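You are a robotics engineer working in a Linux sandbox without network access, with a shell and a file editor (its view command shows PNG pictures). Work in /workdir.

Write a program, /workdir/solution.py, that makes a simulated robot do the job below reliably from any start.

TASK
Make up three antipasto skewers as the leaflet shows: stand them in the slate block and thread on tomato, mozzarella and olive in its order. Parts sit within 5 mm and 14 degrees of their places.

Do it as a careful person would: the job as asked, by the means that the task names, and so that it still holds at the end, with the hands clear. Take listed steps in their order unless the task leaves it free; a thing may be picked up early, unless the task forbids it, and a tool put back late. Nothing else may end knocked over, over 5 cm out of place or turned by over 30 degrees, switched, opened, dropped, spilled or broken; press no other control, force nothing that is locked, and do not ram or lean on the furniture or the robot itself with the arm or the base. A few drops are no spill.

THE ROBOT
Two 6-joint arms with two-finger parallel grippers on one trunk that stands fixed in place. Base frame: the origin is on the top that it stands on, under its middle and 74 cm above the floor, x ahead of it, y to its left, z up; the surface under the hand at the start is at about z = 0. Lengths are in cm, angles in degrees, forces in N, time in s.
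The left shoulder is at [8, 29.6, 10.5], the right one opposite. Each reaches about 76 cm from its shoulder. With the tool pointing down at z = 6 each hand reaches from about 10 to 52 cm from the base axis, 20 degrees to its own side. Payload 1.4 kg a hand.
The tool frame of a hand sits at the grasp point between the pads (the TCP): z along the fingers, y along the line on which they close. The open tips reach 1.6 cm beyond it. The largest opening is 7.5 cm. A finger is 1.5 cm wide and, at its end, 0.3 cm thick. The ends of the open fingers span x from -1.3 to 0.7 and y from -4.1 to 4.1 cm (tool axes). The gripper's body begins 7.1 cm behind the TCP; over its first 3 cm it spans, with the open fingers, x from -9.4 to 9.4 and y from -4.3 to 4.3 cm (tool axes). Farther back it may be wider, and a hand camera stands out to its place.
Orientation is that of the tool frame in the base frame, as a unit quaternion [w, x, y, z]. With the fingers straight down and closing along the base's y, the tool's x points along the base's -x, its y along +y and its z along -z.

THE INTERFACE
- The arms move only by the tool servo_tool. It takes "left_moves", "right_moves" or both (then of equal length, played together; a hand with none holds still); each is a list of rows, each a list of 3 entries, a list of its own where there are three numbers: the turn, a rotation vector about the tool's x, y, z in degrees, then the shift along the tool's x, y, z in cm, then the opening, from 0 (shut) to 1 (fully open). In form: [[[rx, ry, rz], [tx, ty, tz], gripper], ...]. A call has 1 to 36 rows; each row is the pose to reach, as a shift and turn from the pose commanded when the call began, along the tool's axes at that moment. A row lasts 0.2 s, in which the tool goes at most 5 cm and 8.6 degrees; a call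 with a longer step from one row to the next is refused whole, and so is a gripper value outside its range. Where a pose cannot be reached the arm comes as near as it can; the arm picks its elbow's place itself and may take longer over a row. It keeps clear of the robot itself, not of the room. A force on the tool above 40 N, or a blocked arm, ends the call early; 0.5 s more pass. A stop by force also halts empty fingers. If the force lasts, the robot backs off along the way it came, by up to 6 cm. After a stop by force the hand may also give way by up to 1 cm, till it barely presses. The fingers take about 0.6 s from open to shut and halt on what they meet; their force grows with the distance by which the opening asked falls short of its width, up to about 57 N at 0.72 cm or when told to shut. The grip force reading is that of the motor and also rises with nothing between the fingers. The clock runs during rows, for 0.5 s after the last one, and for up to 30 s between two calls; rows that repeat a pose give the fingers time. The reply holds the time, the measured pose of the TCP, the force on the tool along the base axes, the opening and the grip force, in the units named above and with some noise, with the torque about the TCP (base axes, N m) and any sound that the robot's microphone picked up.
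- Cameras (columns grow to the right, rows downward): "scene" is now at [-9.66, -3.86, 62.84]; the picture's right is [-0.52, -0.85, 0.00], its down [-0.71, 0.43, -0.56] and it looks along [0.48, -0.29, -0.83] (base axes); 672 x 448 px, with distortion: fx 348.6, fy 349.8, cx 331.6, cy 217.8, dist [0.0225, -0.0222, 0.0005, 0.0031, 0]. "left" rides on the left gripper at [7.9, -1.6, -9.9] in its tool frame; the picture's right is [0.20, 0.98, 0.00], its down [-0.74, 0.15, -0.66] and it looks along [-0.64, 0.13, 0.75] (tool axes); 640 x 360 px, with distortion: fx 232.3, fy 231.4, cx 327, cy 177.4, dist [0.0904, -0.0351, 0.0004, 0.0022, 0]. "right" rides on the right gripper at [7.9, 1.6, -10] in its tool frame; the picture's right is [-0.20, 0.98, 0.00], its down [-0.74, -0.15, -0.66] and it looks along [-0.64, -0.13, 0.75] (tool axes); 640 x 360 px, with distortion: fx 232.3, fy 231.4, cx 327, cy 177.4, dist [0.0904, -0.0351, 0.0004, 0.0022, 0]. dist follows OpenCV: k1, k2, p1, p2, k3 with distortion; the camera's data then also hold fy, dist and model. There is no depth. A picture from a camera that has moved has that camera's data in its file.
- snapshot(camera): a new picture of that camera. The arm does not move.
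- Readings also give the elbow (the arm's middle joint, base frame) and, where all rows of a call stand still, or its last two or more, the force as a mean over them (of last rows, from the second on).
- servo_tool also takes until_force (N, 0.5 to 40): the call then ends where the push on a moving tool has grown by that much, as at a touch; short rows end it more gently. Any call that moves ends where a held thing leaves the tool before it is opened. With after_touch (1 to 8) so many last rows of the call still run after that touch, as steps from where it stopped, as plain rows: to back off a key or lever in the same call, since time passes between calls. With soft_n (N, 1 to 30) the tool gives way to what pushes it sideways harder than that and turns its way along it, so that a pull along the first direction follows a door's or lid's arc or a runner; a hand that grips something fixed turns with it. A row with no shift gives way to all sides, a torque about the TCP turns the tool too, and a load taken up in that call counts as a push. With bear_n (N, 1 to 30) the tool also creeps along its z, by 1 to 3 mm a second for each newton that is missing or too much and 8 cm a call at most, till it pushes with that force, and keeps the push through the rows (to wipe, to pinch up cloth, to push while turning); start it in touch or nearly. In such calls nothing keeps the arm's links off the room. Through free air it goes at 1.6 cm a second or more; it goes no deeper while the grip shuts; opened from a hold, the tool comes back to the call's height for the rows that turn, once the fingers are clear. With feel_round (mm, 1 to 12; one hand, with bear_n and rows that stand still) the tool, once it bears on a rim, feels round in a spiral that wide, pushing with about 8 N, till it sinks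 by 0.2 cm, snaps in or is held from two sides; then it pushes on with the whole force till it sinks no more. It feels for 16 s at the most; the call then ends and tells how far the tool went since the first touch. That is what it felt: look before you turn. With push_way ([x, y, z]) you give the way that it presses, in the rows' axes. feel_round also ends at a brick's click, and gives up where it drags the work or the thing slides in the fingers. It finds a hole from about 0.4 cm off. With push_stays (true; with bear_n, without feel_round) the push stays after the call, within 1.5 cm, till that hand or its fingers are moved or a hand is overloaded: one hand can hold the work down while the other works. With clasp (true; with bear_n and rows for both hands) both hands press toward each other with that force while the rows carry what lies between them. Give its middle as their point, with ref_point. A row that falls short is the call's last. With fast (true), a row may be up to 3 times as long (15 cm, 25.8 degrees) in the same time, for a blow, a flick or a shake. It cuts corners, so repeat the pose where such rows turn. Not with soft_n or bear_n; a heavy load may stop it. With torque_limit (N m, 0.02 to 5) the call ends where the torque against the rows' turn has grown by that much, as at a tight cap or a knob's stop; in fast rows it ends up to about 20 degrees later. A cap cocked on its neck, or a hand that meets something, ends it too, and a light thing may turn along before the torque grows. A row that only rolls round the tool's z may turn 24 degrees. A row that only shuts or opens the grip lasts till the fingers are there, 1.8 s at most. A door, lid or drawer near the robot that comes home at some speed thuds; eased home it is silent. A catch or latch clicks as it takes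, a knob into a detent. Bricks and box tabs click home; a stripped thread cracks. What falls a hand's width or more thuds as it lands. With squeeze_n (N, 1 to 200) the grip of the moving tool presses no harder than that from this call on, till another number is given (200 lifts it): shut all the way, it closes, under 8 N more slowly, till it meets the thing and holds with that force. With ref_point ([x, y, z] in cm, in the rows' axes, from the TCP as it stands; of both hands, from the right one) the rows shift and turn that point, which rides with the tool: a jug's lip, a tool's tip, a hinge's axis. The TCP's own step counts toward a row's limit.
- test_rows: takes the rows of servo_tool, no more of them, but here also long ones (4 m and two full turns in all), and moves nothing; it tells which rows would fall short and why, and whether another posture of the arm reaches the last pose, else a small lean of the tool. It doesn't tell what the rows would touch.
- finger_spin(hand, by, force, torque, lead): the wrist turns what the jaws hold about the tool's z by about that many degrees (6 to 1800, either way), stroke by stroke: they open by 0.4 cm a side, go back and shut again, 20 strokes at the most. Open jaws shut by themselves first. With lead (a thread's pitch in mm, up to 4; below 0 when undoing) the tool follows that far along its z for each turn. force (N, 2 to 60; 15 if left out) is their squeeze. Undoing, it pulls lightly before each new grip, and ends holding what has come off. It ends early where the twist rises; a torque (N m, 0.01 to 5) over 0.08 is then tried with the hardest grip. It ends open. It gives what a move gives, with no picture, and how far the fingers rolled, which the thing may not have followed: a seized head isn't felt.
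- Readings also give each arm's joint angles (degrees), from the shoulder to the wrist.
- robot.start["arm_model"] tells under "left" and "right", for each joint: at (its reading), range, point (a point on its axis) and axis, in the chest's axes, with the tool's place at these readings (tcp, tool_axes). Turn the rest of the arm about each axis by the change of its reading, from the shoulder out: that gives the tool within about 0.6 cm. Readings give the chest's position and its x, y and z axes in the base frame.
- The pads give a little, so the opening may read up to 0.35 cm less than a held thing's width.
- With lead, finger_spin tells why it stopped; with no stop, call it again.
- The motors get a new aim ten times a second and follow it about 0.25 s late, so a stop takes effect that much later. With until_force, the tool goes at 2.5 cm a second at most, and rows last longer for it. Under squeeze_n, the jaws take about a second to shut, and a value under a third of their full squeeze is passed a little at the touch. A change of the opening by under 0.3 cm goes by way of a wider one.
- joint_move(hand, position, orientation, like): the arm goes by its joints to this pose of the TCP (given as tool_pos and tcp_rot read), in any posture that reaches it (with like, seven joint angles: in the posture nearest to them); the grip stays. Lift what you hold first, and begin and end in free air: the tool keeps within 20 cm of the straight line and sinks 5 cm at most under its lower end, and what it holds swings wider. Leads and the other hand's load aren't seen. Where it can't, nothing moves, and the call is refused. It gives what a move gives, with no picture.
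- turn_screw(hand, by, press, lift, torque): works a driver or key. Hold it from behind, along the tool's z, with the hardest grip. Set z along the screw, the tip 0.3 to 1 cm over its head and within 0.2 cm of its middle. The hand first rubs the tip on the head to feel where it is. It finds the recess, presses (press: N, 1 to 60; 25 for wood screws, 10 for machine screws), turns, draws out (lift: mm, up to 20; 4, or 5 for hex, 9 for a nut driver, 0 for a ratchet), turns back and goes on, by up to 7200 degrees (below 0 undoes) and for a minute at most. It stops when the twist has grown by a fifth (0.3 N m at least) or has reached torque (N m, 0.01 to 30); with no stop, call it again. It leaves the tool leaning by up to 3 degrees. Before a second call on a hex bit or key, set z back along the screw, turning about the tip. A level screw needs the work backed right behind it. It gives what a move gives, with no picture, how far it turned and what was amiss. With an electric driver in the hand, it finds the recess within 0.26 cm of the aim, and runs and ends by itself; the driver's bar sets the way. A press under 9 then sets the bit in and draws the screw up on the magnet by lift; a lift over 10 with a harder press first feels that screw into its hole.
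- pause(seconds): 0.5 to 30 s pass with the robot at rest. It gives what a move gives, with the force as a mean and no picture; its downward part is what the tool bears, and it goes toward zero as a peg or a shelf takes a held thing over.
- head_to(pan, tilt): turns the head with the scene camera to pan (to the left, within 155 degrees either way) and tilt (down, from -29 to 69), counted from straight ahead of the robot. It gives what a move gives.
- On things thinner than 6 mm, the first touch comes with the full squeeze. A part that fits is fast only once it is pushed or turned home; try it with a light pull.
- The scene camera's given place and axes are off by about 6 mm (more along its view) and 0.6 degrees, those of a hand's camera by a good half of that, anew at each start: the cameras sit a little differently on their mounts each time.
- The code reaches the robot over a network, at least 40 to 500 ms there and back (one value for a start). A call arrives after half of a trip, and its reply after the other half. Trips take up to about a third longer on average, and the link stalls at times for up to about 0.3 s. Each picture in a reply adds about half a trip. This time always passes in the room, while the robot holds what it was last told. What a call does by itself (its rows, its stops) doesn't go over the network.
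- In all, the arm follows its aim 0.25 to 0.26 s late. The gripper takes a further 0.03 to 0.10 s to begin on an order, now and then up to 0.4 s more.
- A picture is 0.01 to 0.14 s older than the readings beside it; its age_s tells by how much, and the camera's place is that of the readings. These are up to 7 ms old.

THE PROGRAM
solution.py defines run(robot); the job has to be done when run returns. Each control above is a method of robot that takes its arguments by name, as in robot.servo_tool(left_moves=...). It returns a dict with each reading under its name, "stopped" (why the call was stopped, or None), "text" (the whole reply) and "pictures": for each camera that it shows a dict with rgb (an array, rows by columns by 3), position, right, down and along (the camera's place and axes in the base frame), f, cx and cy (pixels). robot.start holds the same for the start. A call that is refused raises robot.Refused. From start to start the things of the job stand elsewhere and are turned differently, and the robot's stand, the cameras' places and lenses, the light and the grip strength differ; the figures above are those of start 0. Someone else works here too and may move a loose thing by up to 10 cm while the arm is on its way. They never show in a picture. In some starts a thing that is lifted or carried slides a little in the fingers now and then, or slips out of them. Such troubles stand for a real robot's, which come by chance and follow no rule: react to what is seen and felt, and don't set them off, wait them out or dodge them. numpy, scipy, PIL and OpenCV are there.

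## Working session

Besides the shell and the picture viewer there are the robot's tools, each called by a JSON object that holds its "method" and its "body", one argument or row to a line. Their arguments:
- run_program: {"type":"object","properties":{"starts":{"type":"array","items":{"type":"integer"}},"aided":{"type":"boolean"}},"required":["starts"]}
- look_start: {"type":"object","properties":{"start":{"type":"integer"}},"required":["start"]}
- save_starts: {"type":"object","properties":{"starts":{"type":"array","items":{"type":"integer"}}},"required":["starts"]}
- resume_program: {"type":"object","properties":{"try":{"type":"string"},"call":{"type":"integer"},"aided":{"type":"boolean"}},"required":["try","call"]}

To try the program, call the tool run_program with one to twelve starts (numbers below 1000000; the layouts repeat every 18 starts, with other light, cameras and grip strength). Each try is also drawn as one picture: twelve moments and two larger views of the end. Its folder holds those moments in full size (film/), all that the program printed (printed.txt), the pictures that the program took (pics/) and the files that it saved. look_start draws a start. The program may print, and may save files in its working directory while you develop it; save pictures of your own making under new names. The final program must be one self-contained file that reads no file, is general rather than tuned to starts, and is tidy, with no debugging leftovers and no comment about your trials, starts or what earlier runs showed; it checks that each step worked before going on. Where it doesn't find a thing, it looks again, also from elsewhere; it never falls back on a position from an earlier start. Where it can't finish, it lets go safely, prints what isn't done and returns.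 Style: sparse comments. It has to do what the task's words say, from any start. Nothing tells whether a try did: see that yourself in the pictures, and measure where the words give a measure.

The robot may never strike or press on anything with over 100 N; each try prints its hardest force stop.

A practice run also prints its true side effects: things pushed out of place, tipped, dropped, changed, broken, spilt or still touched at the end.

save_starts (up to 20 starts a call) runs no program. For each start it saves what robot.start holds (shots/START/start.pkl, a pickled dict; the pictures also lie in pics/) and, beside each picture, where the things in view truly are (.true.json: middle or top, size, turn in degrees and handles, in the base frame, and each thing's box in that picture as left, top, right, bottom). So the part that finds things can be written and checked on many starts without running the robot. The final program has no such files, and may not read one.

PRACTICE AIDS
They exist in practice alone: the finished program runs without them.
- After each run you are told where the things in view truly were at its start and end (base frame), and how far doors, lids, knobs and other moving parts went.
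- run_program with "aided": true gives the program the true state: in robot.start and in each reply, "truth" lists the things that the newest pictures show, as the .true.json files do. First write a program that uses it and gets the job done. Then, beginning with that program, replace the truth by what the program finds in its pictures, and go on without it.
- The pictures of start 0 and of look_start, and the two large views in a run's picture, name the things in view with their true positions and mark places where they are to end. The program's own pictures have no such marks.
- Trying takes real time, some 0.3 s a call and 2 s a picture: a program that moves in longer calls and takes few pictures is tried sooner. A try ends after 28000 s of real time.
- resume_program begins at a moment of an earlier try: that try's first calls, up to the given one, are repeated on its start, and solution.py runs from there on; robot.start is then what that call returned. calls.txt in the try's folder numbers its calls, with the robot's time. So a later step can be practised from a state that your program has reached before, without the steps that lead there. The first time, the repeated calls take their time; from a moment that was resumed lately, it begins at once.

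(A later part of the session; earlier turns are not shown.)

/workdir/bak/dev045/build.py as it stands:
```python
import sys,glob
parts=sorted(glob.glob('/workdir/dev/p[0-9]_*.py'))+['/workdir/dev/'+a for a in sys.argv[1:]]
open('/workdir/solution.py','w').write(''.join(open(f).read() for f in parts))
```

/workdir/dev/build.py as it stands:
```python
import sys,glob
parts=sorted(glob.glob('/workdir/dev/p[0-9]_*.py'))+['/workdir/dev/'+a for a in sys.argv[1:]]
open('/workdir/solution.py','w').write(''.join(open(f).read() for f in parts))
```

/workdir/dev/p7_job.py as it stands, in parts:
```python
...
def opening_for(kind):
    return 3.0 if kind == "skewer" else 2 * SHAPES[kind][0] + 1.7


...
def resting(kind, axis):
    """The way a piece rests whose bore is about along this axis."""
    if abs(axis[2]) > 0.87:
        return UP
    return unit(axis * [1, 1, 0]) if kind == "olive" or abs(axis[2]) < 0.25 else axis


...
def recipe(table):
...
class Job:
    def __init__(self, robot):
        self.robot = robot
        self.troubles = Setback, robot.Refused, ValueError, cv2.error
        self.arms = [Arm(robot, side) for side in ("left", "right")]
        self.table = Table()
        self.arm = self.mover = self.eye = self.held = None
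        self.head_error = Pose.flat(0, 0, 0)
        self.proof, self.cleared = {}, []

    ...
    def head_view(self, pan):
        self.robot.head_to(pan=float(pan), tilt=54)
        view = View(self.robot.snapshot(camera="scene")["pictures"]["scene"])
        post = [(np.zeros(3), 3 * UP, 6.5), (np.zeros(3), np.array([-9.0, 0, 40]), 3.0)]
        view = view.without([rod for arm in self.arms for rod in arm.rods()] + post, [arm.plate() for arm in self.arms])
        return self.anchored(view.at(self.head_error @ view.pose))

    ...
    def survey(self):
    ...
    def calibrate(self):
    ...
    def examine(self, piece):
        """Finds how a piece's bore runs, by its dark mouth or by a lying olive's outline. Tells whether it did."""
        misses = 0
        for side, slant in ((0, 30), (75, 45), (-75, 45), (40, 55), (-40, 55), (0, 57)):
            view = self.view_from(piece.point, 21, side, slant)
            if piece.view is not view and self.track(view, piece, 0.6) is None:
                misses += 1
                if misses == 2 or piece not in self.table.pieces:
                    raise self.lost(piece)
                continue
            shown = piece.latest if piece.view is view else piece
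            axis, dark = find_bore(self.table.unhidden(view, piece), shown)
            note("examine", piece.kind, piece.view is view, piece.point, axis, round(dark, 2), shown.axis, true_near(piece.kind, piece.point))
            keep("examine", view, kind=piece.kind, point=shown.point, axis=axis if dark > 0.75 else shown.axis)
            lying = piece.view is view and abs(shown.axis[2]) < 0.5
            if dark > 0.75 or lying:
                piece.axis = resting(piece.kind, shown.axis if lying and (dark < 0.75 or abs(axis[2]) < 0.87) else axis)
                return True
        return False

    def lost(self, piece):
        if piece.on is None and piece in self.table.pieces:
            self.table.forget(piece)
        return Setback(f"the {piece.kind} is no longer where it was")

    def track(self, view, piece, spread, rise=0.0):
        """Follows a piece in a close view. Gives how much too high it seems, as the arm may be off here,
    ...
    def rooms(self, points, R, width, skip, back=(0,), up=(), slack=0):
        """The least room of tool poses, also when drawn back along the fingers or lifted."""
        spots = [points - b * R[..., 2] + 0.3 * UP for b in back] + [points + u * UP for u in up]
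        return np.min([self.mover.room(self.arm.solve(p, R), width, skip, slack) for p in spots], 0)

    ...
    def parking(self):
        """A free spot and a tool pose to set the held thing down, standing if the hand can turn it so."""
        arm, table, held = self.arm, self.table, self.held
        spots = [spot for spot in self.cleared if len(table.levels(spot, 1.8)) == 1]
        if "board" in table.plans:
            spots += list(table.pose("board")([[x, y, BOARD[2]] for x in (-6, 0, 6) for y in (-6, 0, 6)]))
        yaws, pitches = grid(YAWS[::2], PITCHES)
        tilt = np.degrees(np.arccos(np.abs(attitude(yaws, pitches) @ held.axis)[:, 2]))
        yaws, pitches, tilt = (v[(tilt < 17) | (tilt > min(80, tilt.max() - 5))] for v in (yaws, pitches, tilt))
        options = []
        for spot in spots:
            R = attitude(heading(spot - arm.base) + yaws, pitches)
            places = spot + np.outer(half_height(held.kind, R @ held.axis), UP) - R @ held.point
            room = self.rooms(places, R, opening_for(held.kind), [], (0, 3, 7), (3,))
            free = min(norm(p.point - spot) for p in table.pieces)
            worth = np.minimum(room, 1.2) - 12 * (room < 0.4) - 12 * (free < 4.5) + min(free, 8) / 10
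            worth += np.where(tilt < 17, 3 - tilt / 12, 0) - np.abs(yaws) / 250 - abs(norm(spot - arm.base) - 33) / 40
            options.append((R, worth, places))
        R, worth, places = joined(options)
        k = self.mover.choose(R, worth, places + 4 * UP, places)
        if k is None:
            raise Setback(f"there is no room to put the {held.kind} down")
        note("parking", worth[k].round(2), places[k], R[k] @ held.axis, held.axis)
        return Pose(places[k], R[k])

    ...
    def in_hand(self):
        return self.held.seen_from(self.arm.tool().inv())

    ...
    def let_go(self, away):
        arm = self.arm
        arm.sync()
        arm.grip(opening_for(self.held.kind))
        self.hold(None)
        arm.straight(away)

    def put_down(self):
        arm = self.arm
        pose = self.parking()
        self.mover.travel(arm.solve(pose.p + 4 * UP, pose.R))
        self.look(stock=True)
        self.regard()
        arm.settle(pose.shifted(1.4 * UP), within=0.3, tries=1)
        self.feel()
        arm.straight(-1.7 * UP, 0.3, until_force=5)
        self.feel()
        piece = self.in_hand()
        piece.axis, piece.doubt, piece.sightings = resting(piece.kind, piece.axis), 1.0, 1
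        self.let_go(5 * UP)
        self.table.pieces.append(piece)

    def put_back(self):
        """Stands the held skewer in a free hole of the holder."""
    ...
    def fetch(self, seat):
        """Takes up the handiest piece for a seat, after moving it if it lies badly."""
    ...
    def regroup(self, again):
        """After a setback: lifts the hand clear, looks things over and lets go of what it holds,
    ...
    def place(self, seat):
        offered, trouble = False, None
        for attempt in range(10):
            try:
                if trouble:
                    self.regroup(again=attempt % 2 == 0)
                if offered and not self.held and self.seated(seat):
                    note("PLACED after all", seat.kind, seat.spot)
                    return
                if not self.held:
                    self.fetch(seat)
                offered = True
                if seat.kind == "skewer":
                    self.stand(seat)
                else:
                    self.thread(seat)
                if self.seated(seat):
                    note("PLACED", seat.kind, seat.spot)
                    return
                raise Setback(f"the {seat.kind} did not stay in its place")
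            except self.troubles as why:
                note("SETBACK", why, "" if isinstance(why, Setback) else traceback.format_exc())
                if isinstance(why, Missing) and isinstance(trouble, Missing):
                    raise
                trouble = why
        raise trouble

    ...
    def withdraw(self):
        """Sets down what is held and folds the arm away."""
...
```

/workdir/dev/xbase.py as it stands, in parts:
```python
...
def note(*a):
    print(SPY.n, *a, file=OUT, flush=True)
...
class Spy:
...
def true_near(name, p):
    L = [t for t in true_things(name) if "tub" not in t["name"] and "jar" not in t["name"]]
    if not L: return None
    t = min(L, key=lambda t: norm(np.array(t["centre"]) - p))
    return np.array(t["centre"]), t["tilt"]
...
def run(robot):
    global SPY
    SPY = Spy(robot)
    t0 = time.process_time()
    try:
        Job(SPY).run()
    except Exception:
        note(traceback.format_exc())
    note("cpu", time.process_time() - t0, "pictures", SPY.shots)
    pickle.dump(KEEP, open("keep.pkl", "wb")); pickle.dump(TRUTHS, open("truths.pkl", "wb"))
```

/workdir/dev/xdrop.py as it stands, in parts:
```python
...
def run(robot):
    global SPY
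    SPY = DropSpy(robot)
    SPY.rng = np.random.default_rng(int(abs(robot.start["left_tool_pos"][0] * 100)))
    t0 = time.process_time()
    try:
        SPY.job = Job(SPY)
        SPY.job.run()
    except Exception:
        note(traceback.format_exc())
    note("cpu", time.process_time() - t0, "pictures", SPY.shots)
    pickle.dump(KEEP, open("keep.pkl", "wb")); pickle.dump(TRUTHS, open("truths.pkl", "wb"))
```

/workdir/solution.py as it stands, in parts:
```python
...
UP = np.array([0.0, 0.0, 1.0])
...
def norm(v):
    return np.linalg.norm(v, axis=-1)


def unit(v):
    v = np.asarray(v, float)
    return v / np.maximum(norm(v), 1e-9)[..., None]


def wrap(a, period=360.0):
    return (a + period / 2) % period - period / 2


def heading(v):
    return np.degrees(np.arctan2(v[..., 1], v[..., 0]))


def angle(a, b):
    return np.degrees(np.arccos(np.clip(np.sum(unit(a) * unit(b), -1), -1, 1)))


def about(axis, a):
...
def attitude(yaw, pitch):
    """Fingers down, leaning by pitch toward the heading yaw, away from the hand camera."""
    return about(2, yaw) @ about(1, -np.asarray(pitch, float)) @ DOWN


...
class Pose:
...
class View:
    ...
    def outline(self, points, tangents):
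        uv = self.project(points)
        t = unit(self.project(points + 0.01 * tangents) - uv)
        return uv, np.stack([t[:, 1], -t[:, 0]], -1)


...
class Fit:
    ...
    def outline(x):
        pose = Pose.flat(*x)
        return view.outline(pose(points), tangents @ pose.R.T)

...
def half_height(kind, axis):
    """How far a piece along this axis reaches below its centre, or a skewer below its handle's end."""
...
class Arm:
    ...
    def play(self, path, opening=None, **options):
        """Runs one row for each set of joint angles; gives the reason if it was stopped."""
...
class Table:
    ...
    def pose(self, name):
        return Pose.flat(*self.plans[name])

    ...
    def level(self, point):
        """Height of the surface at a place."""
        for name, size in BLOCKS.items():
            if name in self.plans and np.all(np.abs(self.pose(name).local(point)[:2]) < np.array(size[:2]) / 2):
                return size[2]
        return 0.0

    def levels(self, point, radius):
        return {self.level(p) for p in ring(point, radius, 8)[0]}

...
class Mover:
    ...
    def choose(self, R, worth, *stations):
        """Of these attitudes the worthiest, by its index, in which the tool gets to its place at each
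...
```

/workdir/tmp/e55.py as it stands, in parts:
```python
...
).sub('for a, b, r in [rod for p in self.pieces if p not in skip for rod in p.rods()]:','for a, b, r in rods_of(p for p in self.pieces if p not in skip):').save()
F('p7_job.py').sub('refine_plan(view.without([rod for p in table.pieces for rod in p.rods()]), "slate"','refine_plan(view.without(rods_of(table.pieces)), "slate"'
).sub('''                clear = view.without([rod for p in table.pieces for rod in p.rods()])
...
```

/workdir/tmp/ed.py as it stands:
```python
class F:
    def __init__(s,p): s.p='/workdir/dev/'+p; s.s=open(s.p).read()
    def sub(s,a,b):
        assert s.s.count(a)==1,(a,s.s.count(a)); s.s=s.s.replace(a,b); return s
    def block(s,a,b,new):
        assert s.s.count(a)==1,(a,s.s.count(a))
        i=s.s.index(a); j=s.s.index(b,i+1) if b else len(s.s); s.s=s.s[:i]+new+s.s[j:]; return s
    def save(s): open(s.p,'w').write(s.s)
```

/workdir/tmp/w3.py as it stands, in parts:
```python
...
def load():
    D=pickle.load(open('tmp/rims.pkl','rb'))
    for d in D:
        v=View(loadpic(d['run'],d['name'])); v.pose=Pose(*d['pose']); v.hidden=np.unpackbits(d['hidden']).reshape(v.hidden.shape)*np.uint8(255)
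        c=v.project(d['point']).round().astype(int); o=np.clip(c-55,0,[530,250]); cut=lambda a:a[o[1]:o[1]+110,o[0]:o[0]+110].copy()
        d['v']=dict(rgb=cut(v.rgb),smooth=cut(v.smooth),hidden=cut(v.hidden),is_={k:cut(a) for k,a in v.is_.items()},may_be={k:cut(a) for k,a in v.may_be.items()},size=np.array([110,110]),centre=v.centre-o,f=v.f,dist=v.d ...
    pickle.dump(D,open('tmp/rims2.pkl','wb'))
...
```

```bash
cd /workdir && cat > tmp/e56.py <<'EOF'
from ed import F
f=F('p7_job.py')
f.sub('''        """Finds how a piece's bore runs, by its dark mouth or by a lying olive's outline. Tells whether it did."""
        misses = 0
''','''        """Finds how a piece's bore runs, by its dark mouth or by a lying olive's outline. Tells whether it is sure."""
        misses, upright, from_above = 0, 0.0, False
        hints = [(0.1, unit((piece.point - self.arm.base) * [1, 1, 0]))]
''').sub('''            if dark > 0.75 or lying:
''','''            upright += dark * (axis[2] > 0.95)
            if dark > 0.75 or upright > 0.9 or lying:
''').sub('''else axis)
                return True
        return False
''','''else axis)
                return True
            hints.append((dark, axis))
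            from_above |= angle(view.pose.p - piece.point, UP) < 42
        if from_above:
            # An upright bore would have shown. Without a hint, the mouth likely faces away from the arm.
            piece.axis = resting(piece.kind, max(hints, key=lambda hint: hint[0])[1])
        note("guess", from_above, piece.axis)
        return False
''').sub('''            R = attitude(heading(spot - arm.base) + yaws, pitches)
            places = spot + np.outer''','''            out = heading(spot - arm.base)
            R = attitude(out + yaws, pitches)
            places = spot + np.outer''').sub('''            worth += np.where(tilt < 17, 3 - tilt / 12, 0) - np.abs(yaws) / 250 - abs(norm(spot - arm.base) - 33) / 40
''','''            # What cannot be stood up yet is laid across the arm's line, where the wrist has the most play.
            worth += np.where(tilt < 17, 3.5 - tilt / 12, np.abs(R @ held.axis @ about(2, out)[:, 1]))
            worth -= np.abs(yaws) / 250 + abs(norm(spot - arm.base) - 33) / 40
            worth -= 0.5 * sum(norm(spot - used) < 3.5 for used in self.parked)
''').sub('''        self.let_go(5 * UP)
        self.table.pieces.append(piece)
''','''        self.let_go(5 * UP)
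        self.table.pieces.append(piece)
        self.parked.append(piece.point)
''').sub('self.proof, self.cleared = {}, []','self.proof, self.cleared, self.parked = {}, [], []'
).sub('''        offered, trouble = False, None
''','''        offered, trouble = False, None
        self.parked.clear()
''').save()
EOF
export PYTHONPATH=$PYTHONPATH:tmp; python3 tmp/e56.py
cat > dev/xlie.py <<'EOF'
class Enough(BaseException): pass
class Lier(Job):
    """Lays a piece down any old way, forgets how, and has to get it upright in the hand again."""
    wild = False; rounds = 9
    def parking(self):
        if not self.wild: return Job.parking(self)
        arm, held, table, rng = self.arm, self.held, self.table, self.rng
        for _ in range(400):
            spot = self.cleared[rng.integers(len(self.cleared))] + np.r_[rng.uniform(-4, 4, 2), 0]
            spot[2] = table.level(spot)
            if len(table.levels(spot, 2.5)) > 1 or spot[2] > 2 or min(norm(p.point - spot) for p in table.pieces) < 5: continue
            R = attitude(heading(spot - arm.base) + rng.uniform(-100, 100, 200), rng.uniform(-48, 60, 200))
            places = spot + np.outer(half_height(held.kind, R @ held.axis), UP) - R @ held.point
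            ok = (np.abs((R @ held.axis)[:, 2]) < 0.55) & (self.rooms(places, R, opening_for(held.kind), [], (0, 3, 7), (3,)) > 0.5)
            k = self.mover.choose(R, np.where(ok, rng.random(200), -9), places + 4 * UP, places)
            if k is not None: return Pose(places[k], R[k])
        raise Enough()
    def merit(self, piece, seat):
        return Job.merit(self, piece, seat) + (30 * (norm(piece.point - self.target) < 4) if self.target is not None else 0)
    def put_down(self):
        Job.put_down(self); self.target = self.table.pieces[-1].point.copy(); self.moves += 1
    def run(self):
        self.target, self.moves = None, 0
        self.rng = np.random.default_rng(int(abs(self.robot.start["left_tool_pos"][0] * 100)))
        seats = recipe(self.table)
        self.survey(); self.calibrate()
        for s in seats[:3]: self.place(s)
        for k in range(self.rounds):
            seat = seats[6] if k < 6 else seats[3]
            if k == 6: self.target = None
            try:
                if not self.held or self.held.kind != seat.kind:
                    if self.held: self.put_down(); self.target = None
                    self.fetch(seat)
                self.wild = True; self.put_down(); self.wild = False
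                piece = self.table.pieces[-1]; ax = piece.axis; piece.axis = UP
                self.moves, n0 = 0, SPY.n; self.parked.clear()
                note("LAID", seat.kind, piece.point, ax, "rel", wrap(heading(ax * np.sign(ax[2] + 1e-6)) - heading(piece.point - self.arm.base)).round())
                self.fetch(seat)
                note("ROUND", k, seat.kind, "moves", self.moves, "calls", SPY.n - n0, "true tilt in hand", true_near(seat.kind, self.in_hand().point))
            except self.troubles as why:
                self.wild = False
                note("ROUND", k, "SETBACK", why); self.regroup(False)
        self.withdraw()
def run(robot):
    global SPY
    SPY = Spy(robot)
    t0 = time.process_time()
    try:
        Lier(SPY).run()
    except (Exception, Enough):
        note(traceback.format_exc())
    note("cpu", time.process_time() - t0, "pictures", SPY.shots)
    pickle.dump(KEEP, open("keep.pkl", "wb")); pickle.dump(TRUTHS, open("truths.pkl", "wb"))
EOF
python3 dev/build.py xbase.py xlie.py && python3 -m py_compile solution.py
```

```text
(no output)
```

{"method": "run_program", "body": {
  "starts": [251,219],
  "aided": true
}}

```text
start 251: the program ran to its end; ended at 1008 s after 593 calls; force stops 0; side effects: none; picture: runs/049_start251/film.png
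truly, at the start (base frame, cm): buffet skewer middle [24.0, 14.8, 7.3], turned -135.0 degrees; cherry tomato middle [51.6, 45.3, 2.5], turned 145.0 degrees; mozzarella ball middle [66.1, 49.0, 1.3], turned -179.0 degrees; pitted olive middle [70.0, 43.0, 1.4], turned 32.0 degrees; buffet skewer middle [20.2, 11.0, 7.3], turned -135.0 degrees; pitted olive middle [36.1, 16.8, 1.4], turned 124.0 degrees; mozzarella ball middle [29.4, 34.9, 1.3], turned 166.0 degrees; cherry tomato middle [38.7, 48.5, 1.3], turned 114.0 degrees; buffet skewer middle [16.3, 7.1, 7.3], turned -135.0 degrees; cherry tomato middle [45.7, 18.0, 1.3], turned -120.0 degrees; mozzarella ball middle [38.0, 44.1, 1.4], turned 3.0 degrees; pitted olive middle [48.0, 41.4, 2.6], turned 142.0 degrees; leaflet middle [50.6, -2.2, 13.3], turned -147.0 degrees; slate block middle [36.4, 27.2, 1.4], turned -135.0 degrees; beech board middle [55.2, 42.4, 0.6], turned -135.0 degrees
truly, at the end (base frame, cm): buffet skewer middle [31.1, 22.0, 7.7], turned -112.0 degrees; cherry tomato middle [51.6, 45.3, 2.5], turned 145.0 degrees; mozzarella ball middle [66.1, 49.0, 1.3], turned -179.0 degrees; pitted olive middle [70.0, 43.0, 1.4], turned 32.0 degrees; buffet skewer middle [36.4, 27.3, 7.7], turned -87.0 degrees; pitted olive middle [36.1, 16.8, 1.4], turned 124.0 degrees; mozzarella ball middle [31.0, 35.2, 1.3], turned -115.0 degrees; cherry tomato middle [24.9, 38.3, 1.3], turned -83.0 degrees; buffet skewer middle [41.7, 32.6, 7.7], turned -64.0 degrees; cherry tomato middle [45.7, 18.0, 1.3], turned -120.0 degrees; mozzarella ball middle [38.0, 44.1, 1.4], turned 3.0 degrees; pitted olive middle [48.0, 41.4, 2.6], turned 142.0 degrees; balsamic bottle middle [25.4, -42.4, 11.8], turned -132.0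 degrees; slate block middle [36.4, 27.2, 1.4], turned -135.0 degrees; leaflet middle [50.6, -2.2, 13.3], turned -147.0 degrees

start 219: the program ran to its end; ended at 1053 s after 574 calls; force stops 0; side effects: none; picture: runs/049_start219/film.png
truly, at the start (base frame, cm): cherry tomato middle [14.6, -19.2, 1.3], turned -92.0 degrees; mozzarella ball middle [46.7, -21.8, 1.3], turned 133.0 degrees; pitted olive middle [17.2, -11.4, 2.6], turned 82.0 degrees; pitted olive middle [20.7, -15.2, 2.6], turned 149.0 degrees; mozzarella ball middle [41.1, -18.5, 1.3], turned -92.0 degrees; cherry tomato middle [10.3, 0.0, 1.3], turned 34.0 degrees; buffet skewer middle [56.6, -47.4, 7.3], turned -45.0 degrees; cherry tomato middle [28.5, -3.1, 2.5], turned -32.0 degrees; mozzarella ball middle [25.7, -27.4, 1.3], turned -147.0 degrees; pitted olive middle [36.1, -12.8, 1.4], turned -71.0 degrees; slate block middle [36.4, -27.2, 1.4], turned -45.0 degrees; mozzarella tub middle [38.0, 30.9, 3.8], turned -54.0 degrees; green olives jar middle [27.9, 42.1, 8.0], turned -38.0 degrees; leaflet middle [52.3, -1.2, 13.3], turned -39.0 degrees; beech board middle [21.5, -7.9, 0.6], turned -49.0 degrees
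truly, at the end (base frame, cm): buffet skewer middle [41.7, -32.5, 7.7], turned -37.0 degrees; cherry tomato middle [14.6, -19.2, 1.3], turned -92.0 degrees; mozzarella ball middle [46.7, -21.8, 1.3], turned 133.0 degrees; pitted olive middle [16.2, -11.7, 2.6], turned 80.0 degrees; buffet skewer middle [36.4, -27.2, 7.7], turned -24.0 degrees; pitted olive middle [19.6, -15.7, 2.6], turned 147.0 degrees; mozzarella ball middle [21.5, -0.5, 2.5], turned -5.0 degrees; cherry tomato middle [9.9, -1.1, 1.3], turned 35.0 degrees; buffet skewer middle [31.2, -21.9, 7.7], turned -8.0 degrees; cherry tomato middle [38.4, -15.7, 1.3], turned 46.0 degrees; mozzarella ball middle [25.7, -27.4, 1.3], turned -147.0 degrees; pitted olive middle [41.3, -8.4, 1.4], turned -72.0 degrees; green olives jar middle [27.9, 42.1, 8.0], turned -38.0 degrees; mozzarella tub middle [38.0, 30.9, 3.8], turned -54.0 degrees; slate block middle [36.4, -27.2, 1.4], turned -45.0 degrees; beech board middle [20.5, -8.5, 0.6], turned -51.0 degrees
```

```bash
cd /workdir; cp bak/final045.py solution.py; for d in $(ls -d runs/049_*); do echo == $d; grep "LAID\|ROUND\|guess\|parking\|Error\|Enough\|cpu" $d/out.txt | cut -c1-150; done
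```

```text
== runs/049_start219
134 LAID mozzarella [ 45.25 -14.34   1.97] [ 0.22 -0.86  0.45] rel -98.0
151 parking 5.05 [17.17 -3.94  2.75] [-0.02  0.04  1.  ] [-0.77  0.05 -0.63]
172 ROUND 0 mozzarella moves 1 calls 38 true tilt in hand (array([17.7, -3.8,  5.5]), 1)
181 LAID mozzarella [17.23 -3.95  2.84] [ 0.74 -0.48  0.48] rel -99.0
197 parking 3.94 [17.55 -4.74  3.28] [-0.15  0.1   0.98] [ 0.77 -0.   -0.64]
218 ROUND 1 mozzarella moves 1 calls 37 true tilt in hand (array([17.7, -4.7,  5.5]), 1)
226 LAID mozzarella [19.49 -4.84  2.6 ] [ 0.72 -0.46  0.52] rel -95.0
243 parking 5.07 [17.79 -3.52  3.25] [ 0.01 -0.    1.  ] [ 0.33  0.   -0.94]
263 ROUND 2 mozzarella moves 1 calls 37 true tilt in hand (array([18. , -3.7,  5.5]), 1)
271 LAID mozzarella [ 38.82 -16.23   1.69] [-0.36  0.75  0.55] rel 93.0
288 parking 4.92 [17.85 -3.77  2.88] [0.08 0.05 1.  ] [-0.82 -0.05 -0.58]
309 ROUND 3 mozzarella moves 1 calls 38 true tilt in hand (array([18.2, -3.4,  5.5]), 179)
317 LAID mozzarella [21.3  -0.02  2.63] [-0.76  0.38  0.53] rel 90.0
338 parking 4.74 [18.22 -3.4   2.82] [0.02 0.05 1.  ] [-0.39  0.   -0.92]
358 ROUND 4 mozzarella moves 1 calls 41 true tilt in hand (array([18.7, -3.4,  5.3]), 179)
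366 LAID mozzarella [18.68 -5.65  2.51] [ 0.76 -0.42  0.5 ] rel -91.0
383 parking 5.08 [18.36 -3.68  2.92] [0.02 0.08 1.  ] [-0.81  0.02 -0.58]
402 ROUND 5 mozzarella moves 1 calls 36 true tilt in hand (array([19. , -3.1,  5.5]), 179)
403 parking 5.4 [21.19 -0.74  2.98] [ 0. -0.  1.] [-0.34 -0.   -0.94]
432 LAID tomato [17.55 -5.36  2.74] [ 0.73 -0.44  0.53] rel -96.0
449 parking 5.03 [28.97 -9.42  3.11] [-0.02  0.02  1.  ] [ 0.37 -0.   -0.93]
469 ROUND 6 tomato moves 1 calls 37 true tilt in hand (array([29.1, -9.9,  5.3]), 2)
477 LAID tomato [18.26 -6.92  2.48] [ 0.72 -0.45  0.53] rel -94.0
494 parking 4.73 [16.89 -5.61  2.73] [ 0.06 -0.03  1.  ] [-0.77 -0.06 -0.63]
515 ROUND 7 tomato moves 1 calls 38 true tilt in hand (array([17.5, -5.2,  5.7]), 1)
523 LAID tomato [20.8  -8.91  2.55] [-0.68  0.52  0.51] rel 88.0
543 parking 5.22 [28.91 -9.81  2.89] [0.01 0.01 1.  ] [-0.52  0.   -0.86]
562 ROUND 8 tomato moves 1 calls 39 true tilt in hand (array([29.4, -9.9,  5.3]), 1)
563 parking 5.36 [ 38.07 -15.63   2.01] [ 0. -0.  1.] [-0.34 -0.   -0.94]
574 cpu 293.436127802 pictures 166
== runs/049_start251
135 LAID mozzarella [29.55 32.34  1.42] [0.06 0.86 0.51] rel 80.0
156 parking 5.3 [29.21 35.04  1.81] [-0.01 -0.    1.  ] [-0.33 -0.   -0.94]
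178 ROUND 0 mozzarella moves 1 calls 43 true tilt in hand (array([29.5, 34.9,  4.4]), 1)
186 LAID mozzarella [29.9  34.99  1.41] [-0.12  0.85  0.51] rel 87.0
206 parking 4.96 [29.57 34.93  1.67] [-0.01 -0.    1.  ] [-0.33  0.   -0.94]
226 ROUND 1 mozzarella moves 1 calls 40 true tilt in hand (array([29.8, 34.9,  4.5]), 1)
235 LAID mozzarella [30.16 34.45  1.65] [-0.3   0.82  0.48] rel 100.0
255 parking 4.87 [29.87 34.98  1.73] [0.04 0.07 1.  ] [-0.47  0.06 -0.88]
276 ROUND 2 mozzarella moves 1 calls 41 true tilt in hand (array([29.9, 34.7,  4.3]), 1)
284 LAID mozzarella [28.26 37.61  1.42] [-0.21  0.81  0.54] rel 85.0
304 parking 5.03 [30.07 34.9   1.71] [0.04 0.01 1.  ] [-0.29 -0.   -0.96]
324 ROUND 3 mozzarella moves 1 calls 40 true tilt in hand (array([30.4, 35.1,  4.6]), 1)
332 LAID mozzarella [28.7  37.87  1.42] [-0.21  0.83  0.52] rel 85.0
352 parking 5.15 [30.12 35.02  1.74] [-0.03 -0.01  1.  ] [-0.31 -0.   -0.95]
372 ROUND 4 mozzarella moves 1 calls 40 true tilt in hand (array([30.6, 35.1,  4.4]), 1)
381 LAID mozzarella [27.56 37.19  1.75] [-0.27  0.84  0.48] rel 89.0
398 parking 4.04 [54.81 33.9   2.92] [0.13 0.13 0.98] [-0.87  0.   -0.49]
419 ROUND 5 mozzarella moves 1 calls 38 true tilt in hand (array([55.2, 33.8,  5.7]), 179)
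420 parking 4.94 [30.85 35.16  1.64] [-0.01 -0.    1.  ] [-0.33 -0.   -0.94]
450 LAID tomato [26.14 38.44  2.  ] [-0.39  0.8   0.46] rel 93.0
474 parking 3.39 [25.18 37.96  1.55] [-0.09  0.27  0.96] [-0.76  0.26 -0.59]
494 ROUND 6 tomato moves 1 calls 44 true tilt in hand (array([25.8, 38.1,  4.7]), 1)
503 LAID tomato [25.35 39.87  1.82] [-0.27  0.79  0.55] rel 82.0
516 parking 5.03 [24.81 38.36  1.89] [-0.02 -0.02  1.  ] [ 0.02 -0.01 -1.  ]
536 ROUND 7 tomato moves 1 calls 33 true tilt in hand (array([24.6, 38.4,  4.6]), 1)
545 LAID tomato [25.86 36.15  1.99] [-0.29  0.79  0.54] rel 93.0
561 parking 3.93 [54.96 33.54  2.6 ] [-0.04 -0.08 -1.  ] [ 0.82 -0.02  0.58]
581 ROUND 8 tomato moves 1 calls 36 true tilt in hand (array([55.5, 33.4,  6.3]), 1)
582 parking 4.76 [24.82 38.34  1.67] [-0. -0.  1.] [-0.34 -0.   -0.94]
593 cpu 255.924739709 pictures 168
```

```bash
cd /workdir && cat > tmp/mv.py <<'EOF'
import pickle,sys,numpy as np
for run in sys.argv[1:]:
    T=pickle.load(open(f'/workdir/runs/{run}/truths.pkl','rb')); last={}
    for n,t in T:
        t=t['things'] if isinstance(t,dict) else t
        for x in t or []:
            if x['name'] in('beech board','slate block','leaflet'):
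                c=np.r_[x['centre'][:2],x['yaw']]
                if x['name'] in last and (np.abs(c-last[x['name']][1])>[0.15,0.15,1.5]).any(): print(run,x['name'],last[x['name']],'->',n,c)
                last[x['name']]=(n,c)
EOF
python3 tmp/mv.py 049_start219 049_start251 $(cd runs; ls -d 042_* 048_*); grep "CALL\|SETBACK\|SOUND" runs/049_*/out.txt | cut -c1-200 | head -20
```

```text
049_start219 beech board (267, array([ 21.4,  -7.9, -49. ])) -> 274 [ 20.7  -8.1 -50. ]
049_start219 beech board (362, array([ 20.8,  -8.1, -50. ])) -> 369 [ 20.5  -8.5 -51. ]
042_start182 beech board (381, array([ 21.2,  -8.5, -45. ])) -> 388 [ 21.4  -8.6 -46. ]
runs/049_start251/out.txt:9    CALL servo_tool stopped: stopped in row 5 (right hand): the arm was blocked; the commanded pose is now the measured one
```

```bash
cd /workdir; ls bak | tail -5; head -30 runs/049_start251/out.txt; grep -l blocked runs/04[2-9]_*/out.txt runs/04[2-9]_*/calls.txt 2>/dev/null | head -40
```

```text
dev032
dev032b
dev041
dev045
final045.py
6 find leaflet [  53.    -2.  -146.5] 0.7 [  51.43   -2.42 -145.84] 1.0 106
9    CALL servo_tool stopped: stopped in row 5 (right hand): the arm was blocked; the commanded pose is now the measured one
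17 find leaflet [  52.5    -2.5  -145.25] 0.74 [  51.39   -2.42 -145.89] 0.99 119
17 find slate [36.5 27.  44. ] 0.82 [37.09 27.33 45.15] 0.87 177
17     anchor 177 203 [0. 0. 0.]
17     anchor 134 134 [-0.51 -0.46  0.06]
17     anchor 61 62 [-1.16 -0.59  0.22]
20     anchor 0 0 [0. 0. 0.]
23     anchor 197 203 [-0.15 -0.18  0.07]
23 find leaflet [  53.    -2.5 -144. ] 0.75 [  51.86   -1.97 -145.94] 0.99 119
23 find holder [20.5 11.  44. ] 0.8 [20.77 10.91 45.23] 0.95 100
23 find board [56.  42.5 44. ] 0.84 [55.85 42.77 45.33] 0.91 164
26       searched slate 169 168 [-0.95 -0.05  0.03]
26     sight slate 169 168 1.8
29     sight slate 178 178 2.0
29     sight holder 88 87 0.7
32     sight slate 149 149 1.9
35     sight slate 146 145 1.7
35     sight holder 57 57 1.2
35       audit leaflet [0.6  0.21] 0.9 slate [0.09 0.15] 0.0 [3, 3, 3]
36   grasp skewer [24.12 14.98  0.6 ] lean 20.0 pitch 20.0 yaw 0.0 2.16
38     sight slate 201 201 2.3
38     sight holder 58 58 0.4
38       audit leaflet [0.6  0.21] 0.9 slate [0.1  0.16] 0.1 [3, 3, 3]
38 track skewer 32 33 True [ 0.06 -0.05  0.  ] [24.21 14.93  0.6 ] 0.0 (array([24. , 14.8,  7.3]), 0)
40     sight slate 185 182 1.4
40     sight holder 48 48 0.7
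40       audit leaflet [0.6  0.21] 0.9 slate [0.11 0.16] 0.1 board [-0.15  0.3 ] -0.2 [3, 3, 3]
40 track skewer 30 33 True [-0.    0.01  0.  ] [24.21 14.94  0.6 ] 0.0 (array([24. , 14.8,  7.3]), 0)
45     sight slate 184 184 1.3
runs/049_start251/out.txt
```

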